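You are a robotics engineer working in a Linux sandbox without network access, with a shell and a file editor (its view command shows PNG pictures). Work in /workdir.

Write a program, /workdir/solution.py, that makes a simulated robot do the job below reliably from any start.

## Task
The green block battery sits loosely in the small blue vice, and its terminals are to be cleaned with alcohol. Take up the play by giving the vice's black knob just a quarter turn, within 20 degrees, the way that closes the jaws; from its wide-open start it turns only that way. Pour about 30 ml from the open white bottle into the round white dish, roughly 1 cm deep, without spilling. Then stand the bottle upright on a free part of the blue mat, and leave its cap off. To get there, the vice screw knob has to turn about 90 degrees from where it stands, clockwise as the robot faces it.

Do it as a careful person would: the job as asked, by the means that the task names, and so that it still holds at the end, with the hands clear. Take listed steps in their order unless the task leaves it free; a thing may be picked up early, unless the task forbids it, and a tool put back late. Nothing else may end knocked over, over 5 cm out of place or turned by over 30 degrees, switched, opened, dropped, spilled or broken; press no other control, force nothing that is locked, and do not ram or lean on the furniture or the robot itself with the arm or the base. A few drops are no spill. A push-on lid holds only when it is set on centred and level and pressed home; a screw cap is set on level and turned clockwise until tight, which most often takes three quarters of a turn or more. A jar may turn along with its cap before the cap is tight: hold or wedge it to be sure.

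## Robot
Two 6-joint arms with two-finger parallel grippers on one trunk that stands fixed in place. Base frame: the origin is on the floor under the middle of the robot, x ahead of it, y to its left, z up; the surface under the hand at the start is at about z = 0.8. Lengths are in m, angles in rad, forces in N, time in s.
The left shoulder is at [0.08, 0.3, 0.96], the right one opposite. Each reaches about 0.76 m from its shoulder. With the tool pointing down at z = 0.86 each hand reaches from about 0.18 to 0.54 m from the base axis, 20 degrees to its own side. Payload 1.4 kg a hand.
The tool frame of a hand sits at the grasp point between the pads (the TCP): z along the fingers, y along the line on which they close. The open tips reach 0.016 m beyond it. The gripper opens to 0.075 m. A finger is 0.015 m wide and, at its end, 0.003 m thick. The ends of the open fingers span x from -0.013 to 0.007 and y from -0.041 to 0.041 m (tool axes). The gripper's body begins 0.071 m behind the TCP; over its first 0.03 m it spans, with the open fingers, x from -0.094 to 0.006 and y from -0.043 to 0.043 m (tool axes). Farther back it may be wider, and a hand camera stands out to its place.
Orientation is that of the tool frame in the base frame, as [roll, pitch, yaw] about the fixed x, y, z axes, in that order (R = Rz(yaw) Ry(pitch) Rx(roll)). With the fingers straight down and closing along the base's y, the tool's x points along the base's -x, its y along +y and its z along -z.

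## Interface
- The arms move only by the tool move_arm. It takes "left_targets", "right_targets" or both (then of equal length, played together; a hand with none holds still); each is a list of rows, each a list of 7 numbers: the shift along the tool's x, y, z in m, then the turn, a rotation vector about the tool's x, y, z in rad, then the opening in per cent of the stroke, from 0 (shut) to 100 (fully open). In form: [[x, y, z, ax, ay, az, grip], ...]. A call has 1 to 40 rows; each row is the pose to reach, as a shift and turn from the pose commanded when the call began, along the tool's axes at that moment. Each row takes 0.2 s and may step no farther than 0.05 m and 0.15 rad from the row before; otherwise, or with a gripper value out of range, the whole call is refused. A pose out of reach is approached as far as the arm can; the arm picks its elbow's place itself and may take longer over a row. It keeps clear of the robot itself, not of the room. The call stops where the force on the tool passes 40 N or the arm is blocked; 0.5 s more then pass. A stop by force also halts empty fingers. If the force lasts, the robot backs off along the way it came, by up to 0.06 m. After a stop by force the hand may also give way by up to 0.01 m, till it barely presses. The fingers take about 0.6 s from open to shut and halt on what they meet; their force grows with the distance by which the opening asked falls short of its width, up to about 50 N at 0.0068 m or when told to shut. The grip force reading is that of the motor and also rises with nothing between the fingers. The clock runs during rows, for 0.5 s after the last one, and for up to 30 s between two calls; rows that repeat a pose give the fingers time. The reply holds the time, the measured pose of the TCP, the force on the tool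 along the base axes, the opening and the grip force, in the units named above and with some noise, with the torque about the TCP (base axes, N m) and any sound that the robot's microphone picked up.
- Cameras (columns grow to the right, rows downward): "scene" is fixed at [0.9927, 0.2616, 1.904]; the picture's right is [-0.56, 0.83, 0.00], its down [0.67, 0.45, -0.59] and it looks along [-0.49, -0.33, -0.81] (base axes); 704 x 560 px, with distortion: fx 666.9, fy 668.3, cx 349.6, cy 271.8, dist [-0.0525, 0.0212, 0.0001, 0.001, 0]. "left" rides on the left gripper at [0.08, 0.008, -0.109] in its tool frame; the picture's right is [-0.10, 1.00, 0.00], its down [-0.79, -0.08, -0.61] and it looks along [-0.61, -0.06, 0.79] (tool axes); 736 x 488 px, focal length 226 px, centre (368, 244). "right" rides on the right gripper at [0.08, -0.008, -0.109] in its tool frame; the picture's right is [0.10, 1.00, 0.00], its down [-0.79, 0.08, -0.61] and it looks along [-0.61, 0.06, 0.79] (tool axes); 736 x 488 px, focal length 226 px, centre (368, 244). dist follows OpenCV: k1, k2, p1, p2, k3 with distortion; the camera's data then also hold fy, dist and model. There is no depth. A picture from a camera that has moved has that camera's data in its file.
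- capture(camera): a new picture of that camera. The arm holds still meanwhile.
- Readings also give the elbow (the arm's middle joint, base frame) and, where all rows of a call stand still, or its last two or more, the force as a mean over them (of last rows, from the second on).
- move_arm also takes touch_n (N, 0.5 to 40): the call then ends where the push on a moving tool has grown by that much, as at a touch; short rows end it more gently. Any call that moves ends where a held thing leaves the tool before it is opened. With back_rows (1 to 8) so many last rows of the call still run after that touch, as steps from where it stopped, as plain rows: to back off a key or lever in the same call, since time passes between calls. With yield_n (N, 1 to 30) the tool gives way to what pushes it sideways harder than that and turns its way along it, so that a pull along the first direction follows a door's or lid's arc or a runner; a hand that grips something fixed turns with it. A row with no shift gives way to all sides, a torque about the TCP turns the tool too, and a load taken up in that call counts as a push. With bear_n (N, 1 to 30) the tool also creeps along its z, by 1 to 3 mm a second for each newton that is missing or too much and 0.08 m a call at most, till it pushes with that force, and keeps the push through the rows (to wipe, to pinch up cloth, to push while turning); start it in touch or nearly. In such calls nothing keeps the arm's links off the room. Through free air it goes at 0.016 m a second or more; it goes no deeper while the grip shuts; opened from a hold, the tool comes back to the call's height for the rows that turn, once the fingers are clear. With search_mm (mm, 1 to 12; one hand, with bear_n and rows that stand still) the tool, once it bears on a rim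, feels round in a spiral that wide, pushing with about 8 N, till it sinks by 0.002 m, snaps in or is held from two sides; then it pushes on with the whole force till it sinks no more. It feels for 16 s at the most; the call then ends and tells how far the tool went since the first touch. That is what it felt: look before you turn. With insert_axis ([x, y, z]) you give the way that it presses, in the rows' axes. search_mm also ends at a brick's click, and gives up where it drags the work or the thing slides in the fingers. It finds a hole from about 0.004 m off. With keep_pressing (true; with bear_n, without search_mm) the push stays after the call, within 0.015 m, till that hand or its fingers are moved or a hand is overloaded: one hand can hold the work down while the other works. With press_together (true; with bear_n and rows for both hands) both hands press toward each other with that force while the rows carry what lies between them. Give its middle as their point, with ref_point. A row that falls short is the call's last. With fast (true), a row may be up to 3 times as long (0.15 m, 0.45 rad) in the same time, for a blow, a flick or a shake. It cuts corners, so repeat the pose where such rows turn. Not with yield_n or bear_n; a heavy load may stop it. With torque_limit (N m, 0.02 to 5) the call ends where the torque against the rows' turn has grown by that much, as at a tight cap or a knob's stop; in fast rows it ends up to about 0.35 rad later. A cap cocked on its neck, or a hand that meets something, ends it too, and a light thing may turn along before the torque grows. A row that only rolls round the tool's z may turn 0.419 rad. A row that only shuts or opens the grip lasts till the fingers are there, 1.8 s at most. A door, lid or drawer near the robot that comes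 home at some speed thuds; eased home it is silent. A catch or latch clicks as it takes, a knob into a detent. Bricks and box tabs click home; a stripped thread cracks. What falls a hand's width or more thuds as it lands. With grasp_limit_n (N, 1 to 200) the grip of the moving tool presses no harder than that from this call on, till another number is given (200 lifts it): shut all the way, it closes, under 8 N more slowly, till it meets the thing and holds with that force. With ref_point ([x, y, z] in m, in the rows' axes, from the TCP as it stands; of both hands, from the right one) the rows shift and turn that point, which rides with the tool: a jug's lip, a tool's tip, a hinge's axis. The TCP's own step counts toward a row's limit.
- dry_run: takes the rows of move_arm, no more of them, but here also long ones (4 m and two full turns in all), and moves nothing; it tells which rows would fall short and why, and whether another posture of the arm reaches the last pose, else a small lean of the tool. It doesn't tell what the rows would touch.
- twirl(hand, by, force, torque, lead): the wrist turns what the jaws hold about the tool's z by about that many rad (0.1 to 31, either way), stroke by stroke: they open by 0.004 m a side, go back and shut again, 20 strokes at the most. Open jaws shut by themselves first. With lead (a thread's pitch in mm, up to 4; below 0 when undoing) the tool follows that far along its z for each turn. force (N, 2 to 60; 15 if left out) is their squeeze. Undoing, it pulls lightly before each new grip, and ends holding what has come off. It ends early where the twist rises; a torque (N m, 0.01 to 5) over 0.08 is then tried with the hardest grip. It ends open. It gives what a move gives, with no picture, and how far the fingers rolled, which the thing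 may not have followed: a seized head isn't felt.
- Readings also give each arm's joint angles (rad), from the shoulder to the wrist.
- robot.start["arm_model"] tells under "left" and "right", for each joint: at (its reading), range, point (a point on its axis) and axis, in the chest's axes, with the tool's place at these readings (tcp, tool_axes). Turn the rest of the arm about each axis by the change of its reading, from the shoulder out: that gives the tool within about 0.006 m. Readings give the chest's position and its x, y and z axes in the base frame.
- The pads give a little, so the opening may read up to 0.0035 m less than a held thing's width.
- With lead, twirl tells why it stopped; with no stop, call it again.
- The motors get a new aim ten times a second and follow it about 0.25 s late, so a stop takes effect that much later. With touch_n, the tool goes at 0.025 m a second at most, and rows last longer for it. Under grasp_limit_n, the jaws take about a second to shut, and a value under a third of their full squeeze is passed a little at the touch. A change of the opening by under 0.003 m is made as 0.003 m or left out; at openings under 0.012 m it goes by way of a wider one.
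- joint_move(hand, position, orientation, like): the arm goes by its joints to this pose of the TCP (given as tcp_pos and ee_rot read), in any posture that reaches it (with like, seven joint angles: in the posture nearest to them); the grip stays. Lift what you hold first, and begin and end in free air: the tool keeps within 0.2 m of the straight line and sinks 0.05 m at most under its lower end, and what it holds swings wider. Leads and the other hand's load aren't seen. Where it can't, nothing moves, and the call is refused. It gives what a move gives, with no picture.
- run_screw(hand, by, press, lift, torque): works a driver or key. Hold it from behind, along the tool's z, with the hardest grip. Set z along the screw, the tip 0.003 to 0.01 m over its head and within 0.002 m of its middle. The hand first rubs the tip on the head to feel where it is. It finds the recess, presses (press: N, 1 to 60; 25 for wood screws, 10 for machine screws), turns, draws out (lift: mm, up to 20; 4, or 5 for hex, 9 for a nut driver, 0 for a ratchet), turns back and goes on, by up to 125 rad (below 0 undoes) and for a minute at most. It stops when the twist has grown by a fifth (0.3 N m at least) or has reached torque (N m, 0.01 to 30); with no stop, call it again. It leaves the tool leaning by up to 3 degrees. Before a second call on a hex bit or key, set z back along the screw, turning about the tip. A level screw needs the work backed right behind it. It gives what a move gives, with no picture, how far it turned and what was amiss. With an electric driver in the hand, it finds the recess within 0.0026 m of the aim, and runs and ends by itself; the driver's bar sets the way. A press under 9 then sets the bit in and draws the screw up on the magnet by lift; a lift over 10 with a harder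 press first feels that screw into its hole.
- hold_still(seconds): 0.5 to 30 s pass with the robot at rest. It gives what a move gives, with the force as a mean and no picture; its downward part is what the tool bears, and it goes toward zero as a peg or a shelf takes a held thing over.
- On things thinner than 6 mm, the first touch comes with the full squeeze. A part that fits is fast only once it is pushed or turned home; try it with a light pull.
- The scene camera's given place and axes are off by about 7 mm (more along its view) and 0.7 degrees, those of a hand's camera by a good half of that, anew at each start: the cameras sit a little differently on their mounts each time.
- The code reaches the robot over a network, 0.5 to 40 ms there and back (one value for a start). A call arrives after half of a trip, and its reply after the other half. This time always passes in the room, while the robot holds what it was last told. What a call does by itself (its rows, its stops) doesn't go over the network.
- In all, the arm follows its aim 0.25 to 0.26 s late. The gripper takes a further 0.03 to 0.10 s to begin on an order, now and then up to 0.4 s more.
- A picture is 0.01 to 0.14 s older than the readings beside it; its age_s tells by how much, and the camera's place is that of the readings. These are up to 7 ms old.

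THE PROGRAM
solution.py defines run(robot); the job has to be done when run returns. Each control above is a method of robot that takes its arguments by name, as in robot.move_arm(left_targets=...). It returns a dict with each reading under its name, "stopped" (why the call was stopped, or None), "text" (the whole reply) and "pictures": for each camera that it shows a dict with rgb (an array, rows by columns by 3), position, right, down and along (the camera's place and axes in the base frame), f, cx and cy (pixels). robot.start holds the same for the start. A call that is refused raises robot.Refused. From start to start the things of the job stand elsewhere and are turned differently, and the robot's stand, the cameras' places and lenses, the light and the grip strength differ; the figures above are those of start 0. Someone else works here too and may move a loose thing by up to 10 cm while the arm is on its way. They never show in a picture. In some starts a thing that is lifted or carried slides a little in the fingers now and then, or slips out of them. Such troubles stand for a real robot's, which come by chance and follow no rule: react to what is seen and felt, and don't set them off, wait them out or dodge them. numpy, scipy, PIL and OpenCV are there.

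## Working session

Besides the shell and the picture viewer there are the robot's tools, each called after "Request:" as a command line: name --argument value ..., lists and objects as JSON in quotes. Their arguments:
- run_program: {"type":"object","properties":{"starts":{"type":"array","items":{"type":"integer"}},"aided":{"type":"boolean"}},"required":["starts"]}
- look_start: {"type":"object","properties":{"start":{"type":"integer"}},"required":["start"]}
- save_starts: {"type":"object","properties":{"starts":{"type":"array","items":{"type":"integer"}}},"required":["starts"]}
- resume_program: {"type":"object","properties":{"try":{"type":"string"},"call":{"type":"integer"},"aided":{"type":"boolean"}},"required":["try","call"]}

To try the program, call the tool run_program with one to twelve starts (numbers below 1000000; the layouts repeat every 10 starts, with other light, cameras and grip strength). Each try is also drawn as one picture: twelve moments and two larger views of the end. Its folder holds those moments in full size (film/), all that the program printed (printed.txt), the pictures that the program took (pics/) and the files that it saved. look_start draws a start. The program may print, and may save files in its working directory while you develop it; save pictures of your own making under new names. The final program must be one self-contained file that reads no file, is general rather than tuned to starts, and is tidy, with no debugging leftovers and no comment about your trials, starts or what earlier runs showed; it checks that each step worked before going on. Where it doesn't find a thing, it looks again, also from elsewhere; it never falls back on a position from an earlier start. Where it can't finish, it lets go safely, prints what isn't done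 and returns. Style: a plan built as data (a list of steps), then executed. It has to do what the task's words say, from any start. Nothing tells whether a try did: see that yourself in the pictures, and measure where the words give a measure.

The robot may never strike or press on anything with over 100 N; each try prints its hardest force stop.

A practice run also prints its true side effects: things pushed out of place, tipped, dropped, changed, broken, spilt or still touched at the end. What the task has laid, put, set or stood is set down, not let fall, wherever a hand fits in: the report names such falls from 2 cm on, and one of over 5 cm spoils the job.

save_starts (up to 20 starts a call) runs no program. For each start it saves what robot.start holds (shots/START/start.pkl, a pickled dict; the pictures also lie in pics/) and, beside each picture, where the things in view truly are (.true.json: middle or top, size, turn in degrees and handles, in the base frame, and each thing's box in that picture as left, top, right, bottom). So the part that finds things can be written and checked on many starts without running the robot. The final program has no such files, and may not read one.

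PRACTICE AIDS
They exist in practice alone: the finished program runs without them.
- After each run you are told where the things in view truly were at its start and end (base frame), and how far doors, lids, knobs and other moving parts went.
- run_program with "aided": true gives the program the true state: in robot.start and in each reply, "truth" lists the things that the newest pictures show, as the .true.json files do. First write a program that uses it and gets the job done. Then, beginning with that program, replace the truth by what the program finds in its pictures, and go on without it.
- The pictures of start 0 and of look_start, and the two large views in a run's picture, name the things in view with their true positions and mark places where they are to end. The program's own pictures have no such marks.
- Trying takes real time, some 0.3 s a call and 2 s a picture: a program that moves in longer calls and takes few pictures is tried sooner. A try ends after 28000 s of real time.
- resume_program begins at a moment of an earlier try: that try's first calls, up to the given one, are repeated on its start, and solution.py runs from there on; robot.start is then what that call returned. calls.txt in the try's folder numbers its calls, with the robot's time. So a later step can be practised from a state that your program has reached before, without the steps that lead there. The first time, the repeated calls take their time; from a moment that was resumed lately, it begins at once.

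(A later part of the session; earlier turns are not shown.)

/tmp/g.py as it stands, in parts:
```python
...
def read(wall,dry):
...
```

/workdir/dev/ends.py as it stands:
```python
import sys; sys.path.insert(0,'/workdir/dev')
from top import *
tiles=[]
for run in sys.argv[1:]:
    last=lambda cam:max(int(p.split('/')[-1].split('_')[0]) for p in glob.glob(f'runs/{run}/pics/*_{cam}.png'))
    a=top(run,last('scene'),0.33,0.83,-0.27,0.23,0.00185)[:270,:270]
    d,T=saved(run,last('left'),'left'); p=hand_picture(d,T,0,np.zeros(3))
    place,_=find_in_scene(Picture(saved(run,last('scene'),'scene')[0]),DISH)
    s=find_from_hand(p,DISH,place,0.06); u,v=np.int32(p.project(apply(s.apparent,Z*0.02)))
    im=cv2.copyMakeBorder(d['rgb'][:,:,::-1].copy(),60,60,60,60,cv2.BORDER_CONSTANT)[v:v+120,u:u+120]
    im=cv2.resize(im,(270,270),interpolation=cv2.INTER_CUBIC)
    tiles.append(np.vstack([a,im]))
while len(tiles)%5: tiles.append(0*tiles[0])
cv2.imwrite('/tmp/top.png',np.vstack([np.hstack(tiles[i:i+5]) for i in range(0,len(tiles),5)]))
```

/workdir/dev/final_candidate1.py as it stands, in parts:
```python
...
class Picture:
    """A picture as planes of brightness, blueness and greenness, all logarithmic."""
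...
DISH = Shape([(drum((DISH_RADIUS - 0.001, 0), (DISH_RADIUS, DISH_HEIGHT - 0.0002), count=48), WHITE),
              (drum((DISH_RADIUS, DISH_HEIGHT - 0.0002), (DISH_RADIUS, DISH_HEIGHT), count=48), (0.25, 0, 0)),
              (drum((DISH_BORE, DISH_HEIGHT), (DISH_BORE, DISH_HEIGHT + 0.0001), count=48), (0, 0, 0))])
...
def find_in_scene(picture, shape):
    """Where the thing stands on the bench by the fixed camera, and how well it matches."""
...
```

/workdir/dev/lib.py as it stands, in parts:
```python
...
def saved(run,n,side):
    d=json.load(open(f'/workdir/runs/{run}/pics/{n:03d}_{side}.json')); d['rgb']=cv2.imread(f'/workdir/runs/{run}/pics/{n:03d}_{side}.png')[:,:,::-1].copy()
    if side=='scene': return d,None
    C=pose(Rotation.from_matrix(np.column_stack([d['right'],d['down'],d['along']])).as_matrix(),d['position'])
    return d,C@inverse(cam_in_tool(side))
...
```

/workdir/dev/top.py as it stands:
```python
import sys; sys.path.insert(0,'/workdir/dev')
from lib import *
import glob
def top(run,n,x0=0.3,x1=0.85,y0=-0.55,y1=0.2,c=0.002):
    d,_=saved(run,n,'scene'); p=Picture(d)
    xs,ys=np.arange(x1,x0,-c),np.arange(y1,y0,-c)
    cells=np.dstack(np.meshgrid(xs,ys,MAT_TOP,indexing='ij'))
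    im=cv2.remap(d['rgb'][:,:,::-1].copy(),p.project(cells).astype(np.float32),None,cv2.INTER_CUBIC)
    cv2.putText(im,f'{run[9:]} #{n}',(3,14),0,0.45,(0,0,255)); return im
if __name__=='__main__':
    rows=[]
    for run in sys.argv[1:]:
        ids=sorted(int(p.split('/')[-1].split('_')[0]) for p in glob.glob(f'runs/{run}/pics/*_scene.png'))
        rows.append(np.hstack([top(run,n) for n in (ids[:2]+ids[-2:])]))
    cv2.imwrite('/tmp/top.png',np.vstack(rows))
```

Request:
run_program --starts '[205,86416,540977,12348,777779]'

```text
start 205: the program ran to its end; ended at 190 s after 228 calls; force stops 0; side effects: none; picture: runs/042_start205/film.png
truly, at the start (base frame, m): vice screw knob middle [0.439, 0.2, 0.828], turned to -0.0 degrees (shut 0.0, open 2340.0); alcohol bottle middle [0.491, -0.148, 0.866], turned -167.0 degrees; solvent dish middle [0.461, 0.083, 0.815], turned -29.0 degrees; blue bench mat middle [0.775, -0.28, 0.801], turned -90.0 degrees; vice jaw middle [0.505, 0.2, 0.833], slid to 0.0 (shut 0.0, open 0.026); small vice middle [0.51, 0.2, 0.826], turned -90.0 degrees; block battery middle [0.528, 0.202, 0.834], turned 107.0 degrees; lid middle [0.55, -0.2, 0.808], turned -90.0 degrees; curved tweezers middle [0.623, -0.216, 0.803], turned -90.0 degrees; tweezers leaf middle [0.623, -0.216, 0.807], turned to 5.0 degrees (shut 5.0, open 0.0); thin heat-shrink sleeve middle [0.638, -0.302, 0.803], turned -70.0 degrees; wide heat-shrink sleeve middle [0.618, -0.41, 0.805], turned -25.0 degrees; wide heat-shrink sleeve middle [0.634, -0.372, 0.805], turned -80.0 degrees; processor chip middle [0.7, -0.292, 0.811], turned -90.0 degrees; board power switch middle [0.712, -0.344, 0.816], slid to 0.0 (shut 0.0, open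 0.006); bus buffer chip middle [0.729, -0.23, 0.811], turned -90.0 degrees
truly, at the end (base frame, m): vice screw knob middle [0.439, 0.201, 0.828], turned to 92.2 degrees (shut 0.0, open 2340.0); alcohol bottle middle [0.662, -0.026, 0.868], turned -144.0 degrees; solvent dish middle [0.461, 0.083, 0.815], turned -29.0 degrees; blue bench mat middle [0.775, -0.28, 0.801], turned -90.0 degrees
truly, parts that move: vice screw knob turns from 0 (shut) to 2340 (open) degrees: -0 at the start, -0 to 92.2 on the way, 92.2 at the end; vice jaw slides from 0 (shut) to 26 (open) mm: 0 at the start, 0 to 1 on the way, 1 at the end; tweezers leaf turns from 5 (shut) to 0 (open) degrees: 5 at the start, 5 to 5 on the way, 5 at the end; board power switch slides from 0 (shut) to 6 (open) mm: 0 at the start, 0 to 0 on the way, 0 at the end; phase trimmer wheel turns from -130 (shut) to 130 (open) degrees: -0 at the start, -0 to -0 on the way, -0 at the end; reset button slides from 0 (shut) to 2 (open) mm: -0 at the start, -0 to -0 on the way, -0 at the end; hue trimmer wheel turns from -130 (shut) to 130 (open) degrees: -0 at the start, -0 to -0 on the way, -0 at the end; upright blue capacitor turns from 0 (shut) to 68 (open) degrees: -0 at the start, -0 to -0 on the way, -0 at the end
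The knob is turned by 90 degrees.
The dish holds about 28 ml.
The bottle stands on the mat.
The job is done.

start 86416: the program ran to its end; ended at 188 s after 237 calls; force stops 0; side effects: none; picture: runs/042_start86416/film.png
truly, at the start (base frame, m): vice screw knob middle [0.439, 0.2, 0.828], turned to -0.0 degrees (shut 0.0, open 2340.0); alcohol bottle middle [0.423, -0.074, 0.866], turned 78.0 degrees; solvent dish middle [0.441, 0.074, 0.815], turned -166.0 degrees; blue bench mat middle [0.775, -0.28, 0.801], turned -90.0 degrees; vice jaw middle [0.505, 0.2, 0.833], slid to 0.0 (shut 0.0, open 0.026); small vice middle [0.51, 0.2, 0.826], turned -90.0 degrees; block battery middle [0.528, 0.202, 0.834], turned 107.0 degrees; lid middle [0.55, -0.2, 0.808], turned -90.0 degrees; curved tweezers middle [0.623, -0.216, 0.803], turned -90.0 degrees; thin heat-shrink sleeve middle [0.638, -0.302, 0.803], turned -70.0 degrees; tweezers leaf middle [0.623, -0.216, 0.807], turned to 5.0 degrees (shut 5.0, open 0.0); wide heat-shrink sleeve middle [0.618, -0.41, 0.805], turned -25.0 degrees; wide heat-shrink sleeve middle [0.634, -0.372, 0.805], turned -80.0 degrees; processor chip middle [0.7, -0.292, 0.811], turned -90.0 degrees; board power switch middle [0.712, -0.344, 0.816], slid to 0.0 (shut 0.0, open 0.006); bus buffer chip middle [0.729, -0.23, 0.811], turned -90.0 degrees
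truly, at the end (base frame, m): vice screw knob middle [0.439, 0.2, 0.828], turned to 91.5 degrees (shut 0.0, open 2340.0); alcohol bottle middle [0.657, -0.032, 0.868], turned 51.0 degrees; solvent dish middle [0.441, 0.074, 0.815], turned -166.0 degrees; blue bench mat middle [0.775, -0.28, 0.801], turned -90.0 degrees; vice jaw middle [0.506, 0.2, 0.833], slid to 0.001 (shut 0.0, open 0.026)
truly, parts that move: vice screw knob turns from 0 (shut) to 2340 (open) degrees: -0 at the start, -0 to 91.5 on the way, 91.5 at the end; vice jaw slides from 0 (shut) to 26 (open) mm: 0 at the start, 0 to 1 on the way, 1 at the end; tweezers leaf turns from 5 (shut) to 0 (open) degrees: 5 at the start, 5 to 5 on the way, 5 at the end; board power switch slides from 0 (shut) to 6 (open) mm: 0 at the start, 0 to 0 on the way, 0 at the end; reset button slides from 0 (shut) to 2 (open) mm: -0 at the start, -0 to -0 on the way, -0 at the end; phase trimmer wheel turns from -130 (shut) to 130 (open) degrees: -0 at the start, -0 to -0 on the way, -0 at the end; hue trimmer wheel turns from -130 (shut) to 130 (open) degrees: -0 at the start, -0 to -0 on the way, -0 at the end; upright blue capacitor turns from 0 (shut) to 68 (open) degrees: -0 at the start, -0 to -0 on the way, -0 at the end
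The knob is turned by 90 degrees.
The dish holds about 30 ml.
The bottle stands on the mat.
The job is done.

start 540977: the program ran to its end; ended at 195 s after 238 calls; force stops 0; side effects: none; picture: runs/042_start540977/film.png
truly, at the start (base frame, m): vice screw knob middle [0.489, 0.25, 0.828], turned to -0.0 degrees (shut 0.0, open 2340.0); alcohol bottle middle [0.411, -0.004, 0.866], turned 3.0 degrees; solvent dish middle [0.524, 0.048, 0.815], turned -112.0 degrees; blue bench mat middle [0.825, -0.23, 0.801], turned -90.0 degrees; vice jaw middle [0.555, 0.25, 0.833], slid to 0.0 (shut 0.0, open 0.026); small vice middle [0.56, 0.25, 0.826], turned -90.0 degrees; block battery middle [0.578, 0.252, 0.834], turned 107.0 degrees; lid middle [0.6, -0.15, 0.808], turned -90.0 degrees; wide heat-shrink sleeve middle [0.668, -0.36, 0.805], turned -25.0 degrees; wide heat-shrink sleeve middle [0.684, -0.322, 0.805], turned -80.0 degrees; thin heat-shrink sleeve middle [0.688, -0.252, 0.803], turned -70.0 degrees; curved tweezers middle [0.673, -0.166, 0.803], turned -90.0 degrees; tweezers leaf middle [0.673, -0.166, 0.807], turned to 5.0 degrees (shut 5.0, open 0.0); processor chip middle [0.75, -0.242, 0.811], turned -90.0 degrees; test cartridge middle [0.696, -0.49, 0.809], turned -90.0 degrees; flux brush middle [0.709, 0.145, 0.807], turned -28.0 degrees
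truly, at the end (base frame, m): vice screw knob middle [0.489, 0.25, 0.828], turned to 90.5 degrees (shut 0.0, open 2340.0); alcohol bottle middle [0.685, -0.055, 0.868], turned -26.0 degrees; solvent dish middle [0.524, 0.048, 0.815], turned -112.0 degrees; blue bench mat middle [0.825, -0.23, 0.801], turned -90.0 degrees
truly, parts that move: vice screw knob turns from 0 (shut) to 2340 (open) degrees: -0 at the start, -0 to 90.5 on the way, 90.5 at the end; vice jaw slides from 0 (shut) to 26 (open) mm: 0 at the start, 0 to 1 on the way, 1 at the end; tweezers leaf turns from 5 (shut) to 0 (open) degrees: 5 at the start, 5 to 5 on the way, 5 at the end; board power switch slides from 0 (shut) to 6 (open) mm: 0 at the start, 0 to 0 on the way, 0 at the end; phase trimmer wheel turns from -130 (shut) to 130 (open) degrees: -0 at the start, -0 to -0 on the way, -0 at the end; upright blue capacitor turns from 0 (shut) to 68 (open) degrees: -0 at the start, -0 to -0 on the way, -0 at the end; hue trimmer wheel turns from -130 (shut) to 130 (open) degrees: -0 at the start, -0 to -0 on the way, -0 at the end
The knob is turned by 90 degrees.
The dish holds about 32 ml.
The bottle stands on the mat.
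The job is done.

start 12348: the program ran to its end; ended at 199 s after 256 calls; force stops 0; side effects: none; picture: runs/042_start12348/film.png
truly, at the start (base frame, m): vice screw knob middle [0.439, 0.25, 0.828], turned to -0.0 degrees (shut 0.0, open 2340.0); alcohol bottle middle [0.39, -0.118, 0.866], turned -145.0 degrees; solvent dish middle [0.441, 0.068, 0.815], turned -89.0 degrees; blue bench mat middle [0.775, -0.23, 0.801], turned -90.0 degrees; vice jaw middle [0.505, 0.25, 0.833], slid to 0.0 (shut 0.0, open 0.026); small vice middle [0.51, 0.25, 0.826], turned -90.0 degrees; block battery middle [0.528, 0.252, 0.834], turned 107.0 degrees; lid middle [0.55, -0.15, 0.808], turned -90.0 degrees; wide heat-shrink sleeve middle [0.618, -0.36, 0.805], turned -25.0 degrees; wide heat-shrink sleeve middle [0.634, -0.322, 0.805], turned -80.0 degrees; thin heat-shrink sleeve middle [0.638, -0.252, 0.803], turned -70.0 degrees; curved tweezers middle [0.623, -0.166, 0.803], turned -90.0 degrees; tweezers leaf middle [0.623, -0.166, 0.807], turned to 5.0 degrees (shut 5.0, open 0.0); solid-core audio wire middle [0.681, -0.372, 0.803], turned -90.0 degrees; processor chip middle [0.7, -0.242, 0.811], turned -90.0 degrees; board power switch middle [0.712, -0.294, 0.816], slid to 0.0 (shut 0.0, open 0.006)
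truly, at the end (base frame, m): vice screw knob middle [0.439, 0.251, 0.828], turned to 93.0 degrees (shut 0.0, open 2340.0); alcohol bottle middle [0.657, 0.022, 0.868], turned -179.0 degrees; solvent dish middle [0.441, 0.068, 0.815], turned -89.0 degrees; blue bench mat middle [0.775, -0.23, 0.801], turned -90.0 degrees; vice jaw middle [0.506, 0.25, 0.833], slid to 0.001 (shut 0.0, open 0.026); block battery middle [0.528, 0.252, 0.834], turned -143.0 degrees; small vice middle [0.51, 0.25, 0.826], turned -90.0 degrees
truly, parts that move: vice screw knob turns from 0 (shut) to 2340 (open) degrees: -0 at the start, -0 to 93 on the way, 93 at the end; vice jaw slides from 0 (shut) to 26 (open) mm: 0 at the start, 0 to 1 on the way, 1 at the end; tweezers leaf turns from 5 (shut) to 0 (open) degrees: 5 at the start, 5 to 5 on the way, 5 at the end; board power switch slides from 0 (shut) to 6 (open) mm: 0 at the start, 0 to 0 on the way, 0 at the end; reset button slides from 0 (shut) to 2 (open) mm: -0 at the start, -0 to -0 on the way, -0 at the end; phase trimmer wheel turns from -130 (shut) to 130 (open) degrees: -0 at the start, -0 to -0 on the way, -0 at the end; upright blue capacitor turns from 0 (shut) to 68 (open) degrees: -0 at the start, -0 to -0 on the way, -0 at the end; hue trimmer wheel turns from -130 (shut) to 130 (open) degrees: -0 at the start, -0 to -0 on the way, -0 at the end
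The knob is turned by 90 degrees.
The dish holds about 28 ml.
The bottle stands on the mat.
The job is done.

start 777779: the program ran to its end; ended at 200 s after 253 calls; force stops 0; side effects: none; picture: runs/042_start777779/film.png
truly, at the start (base frame, m): vice screw knob middle [0.439, 0.2, 0.828], turned to -0.0 degrees (shut 0.0, open 2340.0); alcohol bottle middle [0.379, -0.164, 0.866], turned 108.0 degrees; solvent dish middle [0.469, 0.064, 0.815], turned 91.0 degrees; blue bench mat middle [0.775, -0.28, 0.801], turned -90.0 degrees; vice jaw middle [0.505, 0.2, 0.833], slid to 0.0 (shut 0.0, open 0.026); small vice middle [0.51, 0.2, 0.826], turned -90.0 degrees; block battery middle [0.528, 0.202, 0.834], turned 107.0 degrees; lid middle [0.55, -0.2, 0.808], turned -90.0 degrees; curved tweezers middle [0.623, -0.216, 0.803], turned -90.0 degrees; tweezers leaf middle [0.623, -0.216, 0.807], turned to 5.0 degrees (shut 5.0, open 0.0); thin heat-shrink sleeve middle [0.638, -0.302, 0.803], turned -70.0 degrees; wide heat-shrink sleeve middle [0.618, -0.41, 0.805], turned -25.0 degrees; wide heat-shrink sleeve middle [0.634, -0.372, 0.805], turned -80.0 degrees; processor chip middle [0.7, -0.292, 0.811], turned -90.0 degrees; solid-core audio wire middle [0.681, -0.422, 0.803], turned -90.0 degrees; board power switch middle [0.712, -0.344, 0.816], slid to 0.0 (shut 0.0, open 0.006)
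truly, at the end (base frame, m): vice screw knob middle [0.439, 0.201, 0.828], turned to 91.6 degrees (shut 0.0, open 2340.0); alcohol bottle middle [0.665, -0.034, 0.868], turned 69.0 degrees; solvent dish middle [0.469, 0.064, 0.815], turned 91.0 degrees; blue bench mat middle [0.775, -0.28, 0.801], turned -90.0 degrees; wide heat-shrink sleeve middle [0.618, -0.41, 0.805], turned -25.0 degrees; vice jaw middle [0.506, 0.2, 0.833], slid to 0.001 (shut 0.0, open 0.026)
truly, parts that move: vice screw knob turns from 0 (shut) to 2340 (open) degrees: -0 at the start, -0 to 91.6 on the way, 91.6 at the end; vice jaw slides from 0 (shut) to 26 (open) mm: 0 at the start, 0 to 1 on the way, 1 at the end; tweezers leaf turns from 5 (shut) to 0 (open) degrees: 5 at the start, 5 to 5 on the way, 5 at the end; board power switch slides from 0 (shut) to 6 (open) mm: 0 at the start, 0 to 0 on the way, 0 at the end; phase trimmer wheel turns from -130 (shut) to 130 (open) degrees: -0 at the start, -0 to -0 on the way, -0 at the end; reset button slides from 0 (shut) to 2 (open) mm: -0 at the start, -0 to -0 on the way, -0 at the end; upright blue capacitor turns from 0 (shut) to 68 (open) degrees: -0 at the start, -0 to -0 on the way, -0 at the end; hue trimmer wheel turns from -130 (shut) to 130 (open) degrees: -0 at the start, -0 to -0 on the way, -0 at the end
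The knob is turned by 90 degrees.
The dish holds about 26 ml.
The bottle stands on the mat.
The job is done.
```

```bash
cd /workdir; python dev/ends.py 041_start{615230,48871,720562,333113,91784} 042_start{205,86416,540977,12348,777779}; cmp solution.py dev/final_candidate1.py && echo identical; for f in runs/03[78]_*/printed.txt runs/04[12]_*/printed.txt; do grep -c "has slid" $f; done | tr '\n' ' '; grep -h "has slid" runs/03[78]_*/printed.txt runs/04[12]_*/printed.txt | grep -o "[0-9]* mm" | sort -n | tr '\n' ' '; grep -h "holds" runs/03[78]_*/printed.txt runs/04[12]_*/printed.txt | grep -o "[0-9]*" | sort -n | tr '\n' ' '; tail -32 solution.py
```

```text
identical
0 3 0 0 1 0 1 0 0 1 0 0 2 1 0 0 0 0 0 0 3 mm 4 mm 4 mm 5 mm 5 mm 6 mm 7 mm 8 mm 9 mm 26 26 27 27 28 28 28 28 28 28 28 28 29 30 30 30 31 32 32 33 PLAN = [
    Step("find the things", Job.survey, lambda job: job.surveyed, 4),
    Step("turn the knob", Job.turn_knob, Job.knob_is_turned, 4),
    Step("take the bottle", Job.take_bottle, lambda job: job.hold is not None or job.bottle_is_stood(), 6),
    Step("pour into the dish", Job.pour, Job.dish_is_filled, 4),
    Step("stand the bottle on the mat", Job.stand_bottle, Job.bottle_is_stood, 4),
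]


def attempt(robot, name, action, job):
    """Carry out the action and tell whether it worked; after a mishap the bench has to be surveyed anew."""
    try:
        action(job)
    except (Trouble, robot.Refused) as trouble:
        print(f"Could not {name}: {trouble}.")
        job.surveyed = False
        return False
    return True


def run(robot):
    """Carry out the first step that isn't done, until all are done or one has used up its tries."""
    job, failures = Job(robot), Counter()
    while to_do := [step for step in PLAN if not step.is_done(job)]:
        step = to_do[0]
        if failures[step] == step.tries:
            attempt(robot, "let go safely", Job.let_go, job)
            print("Not done: " + "; ".join(step.name for step in to_do) + ".")
            return
        if not attempt(robot, step.name, step.action, job):
            failures[step] += 1
    print("The job is done.")
```

View /tmp/top.png

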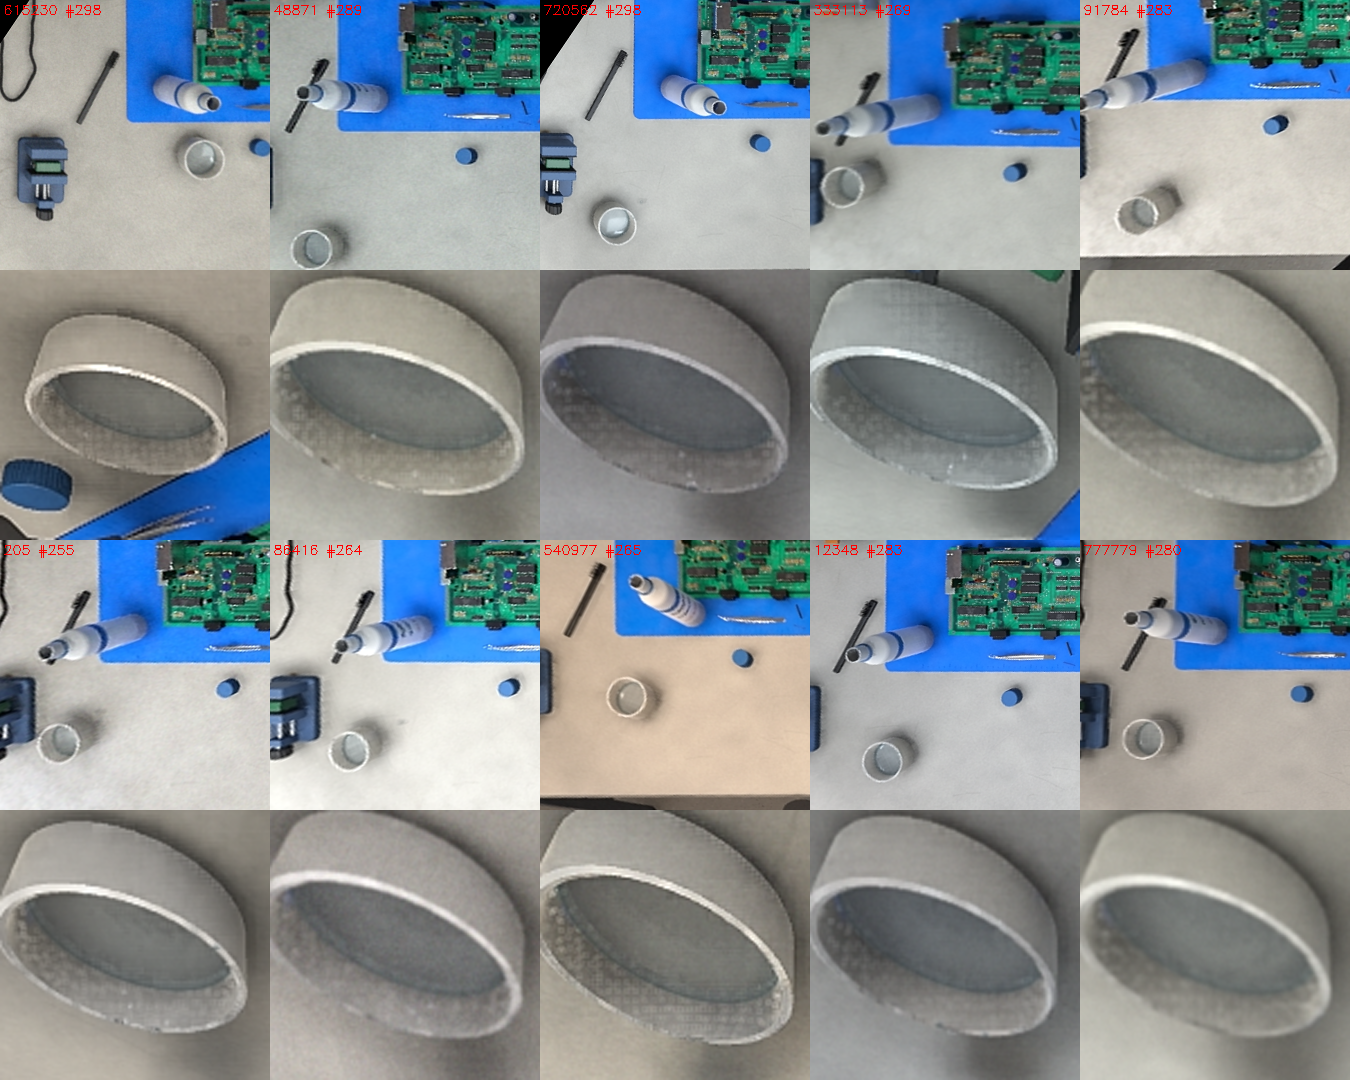

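View /workdir/runs/041_start615230/film.png

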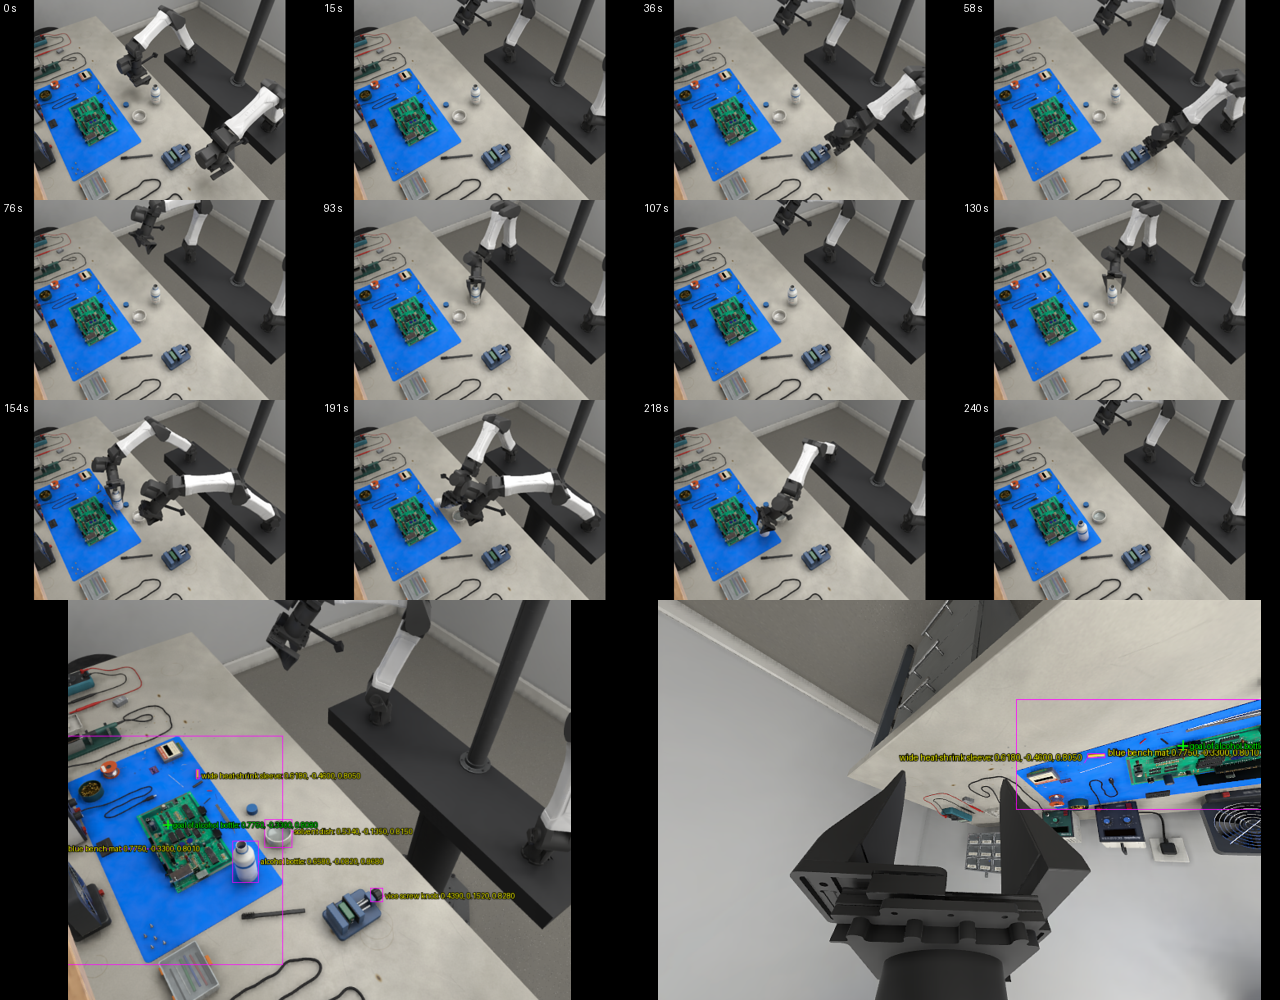

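```bash
cd /workdir; cat > /tmp/sp.py <<'E'
import sys; sys.path.insert(0,'/workdir/dev')
from top import *
cols=[]
for run in sys.argv[1:]:
    ids=sorted(int(p.split('/')[-1].split('_')[0]) for p in glob.glob(f'runs/{run}/pics/*_scene.png'))
    x,y=find_in_scene(Picture(saved(run,ids[-1],'scene')[0]),DISH)[0][:2,3]
    cols.append(np.vstack([top(run,n,x-.13,x+.13,y-.15,y+.11,0.001)[:256,:256] for n in (ids[1],ids[-1])]))
cv2.imwrite('/tmp/top.png',np.hstack(cols))
E
python /tmp/sp.py 041_start720562 042_start86416 037_start1743 038_start3965
```

```text
(no output)
```

View /tmp/top.png

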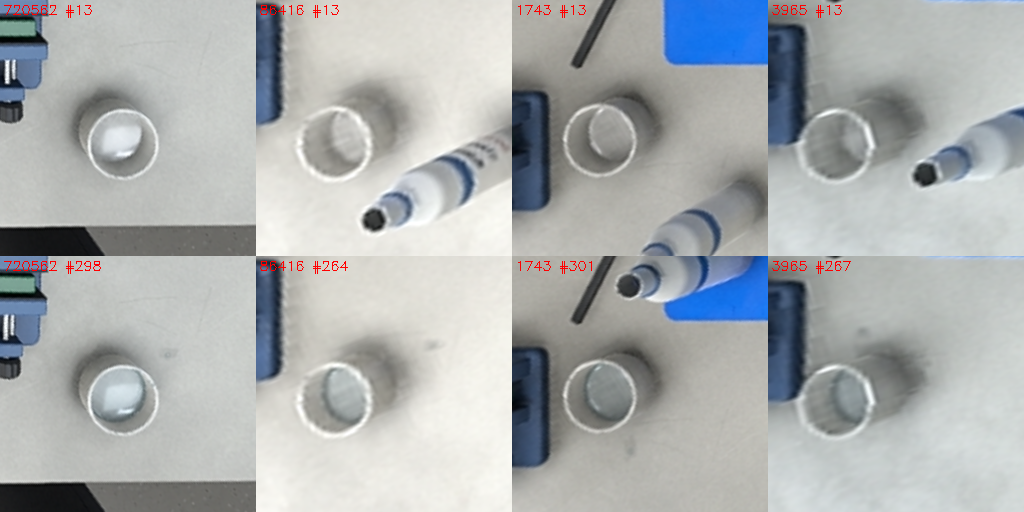

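```bash
cd /workdir && cmp solution.py dev/final_candidate1.py && echo identical && python3 -c "import ast;ast.parse(open('solution.py').read());print('parses')" && wc -l solution.py && grep -nE "\bopen\(|imread|np\.load|pickle|imwrite|truth" solution.py || echo "no file access or truth use"
```

```text
identical
parses
1350 solution.py
no file access or truth use
```

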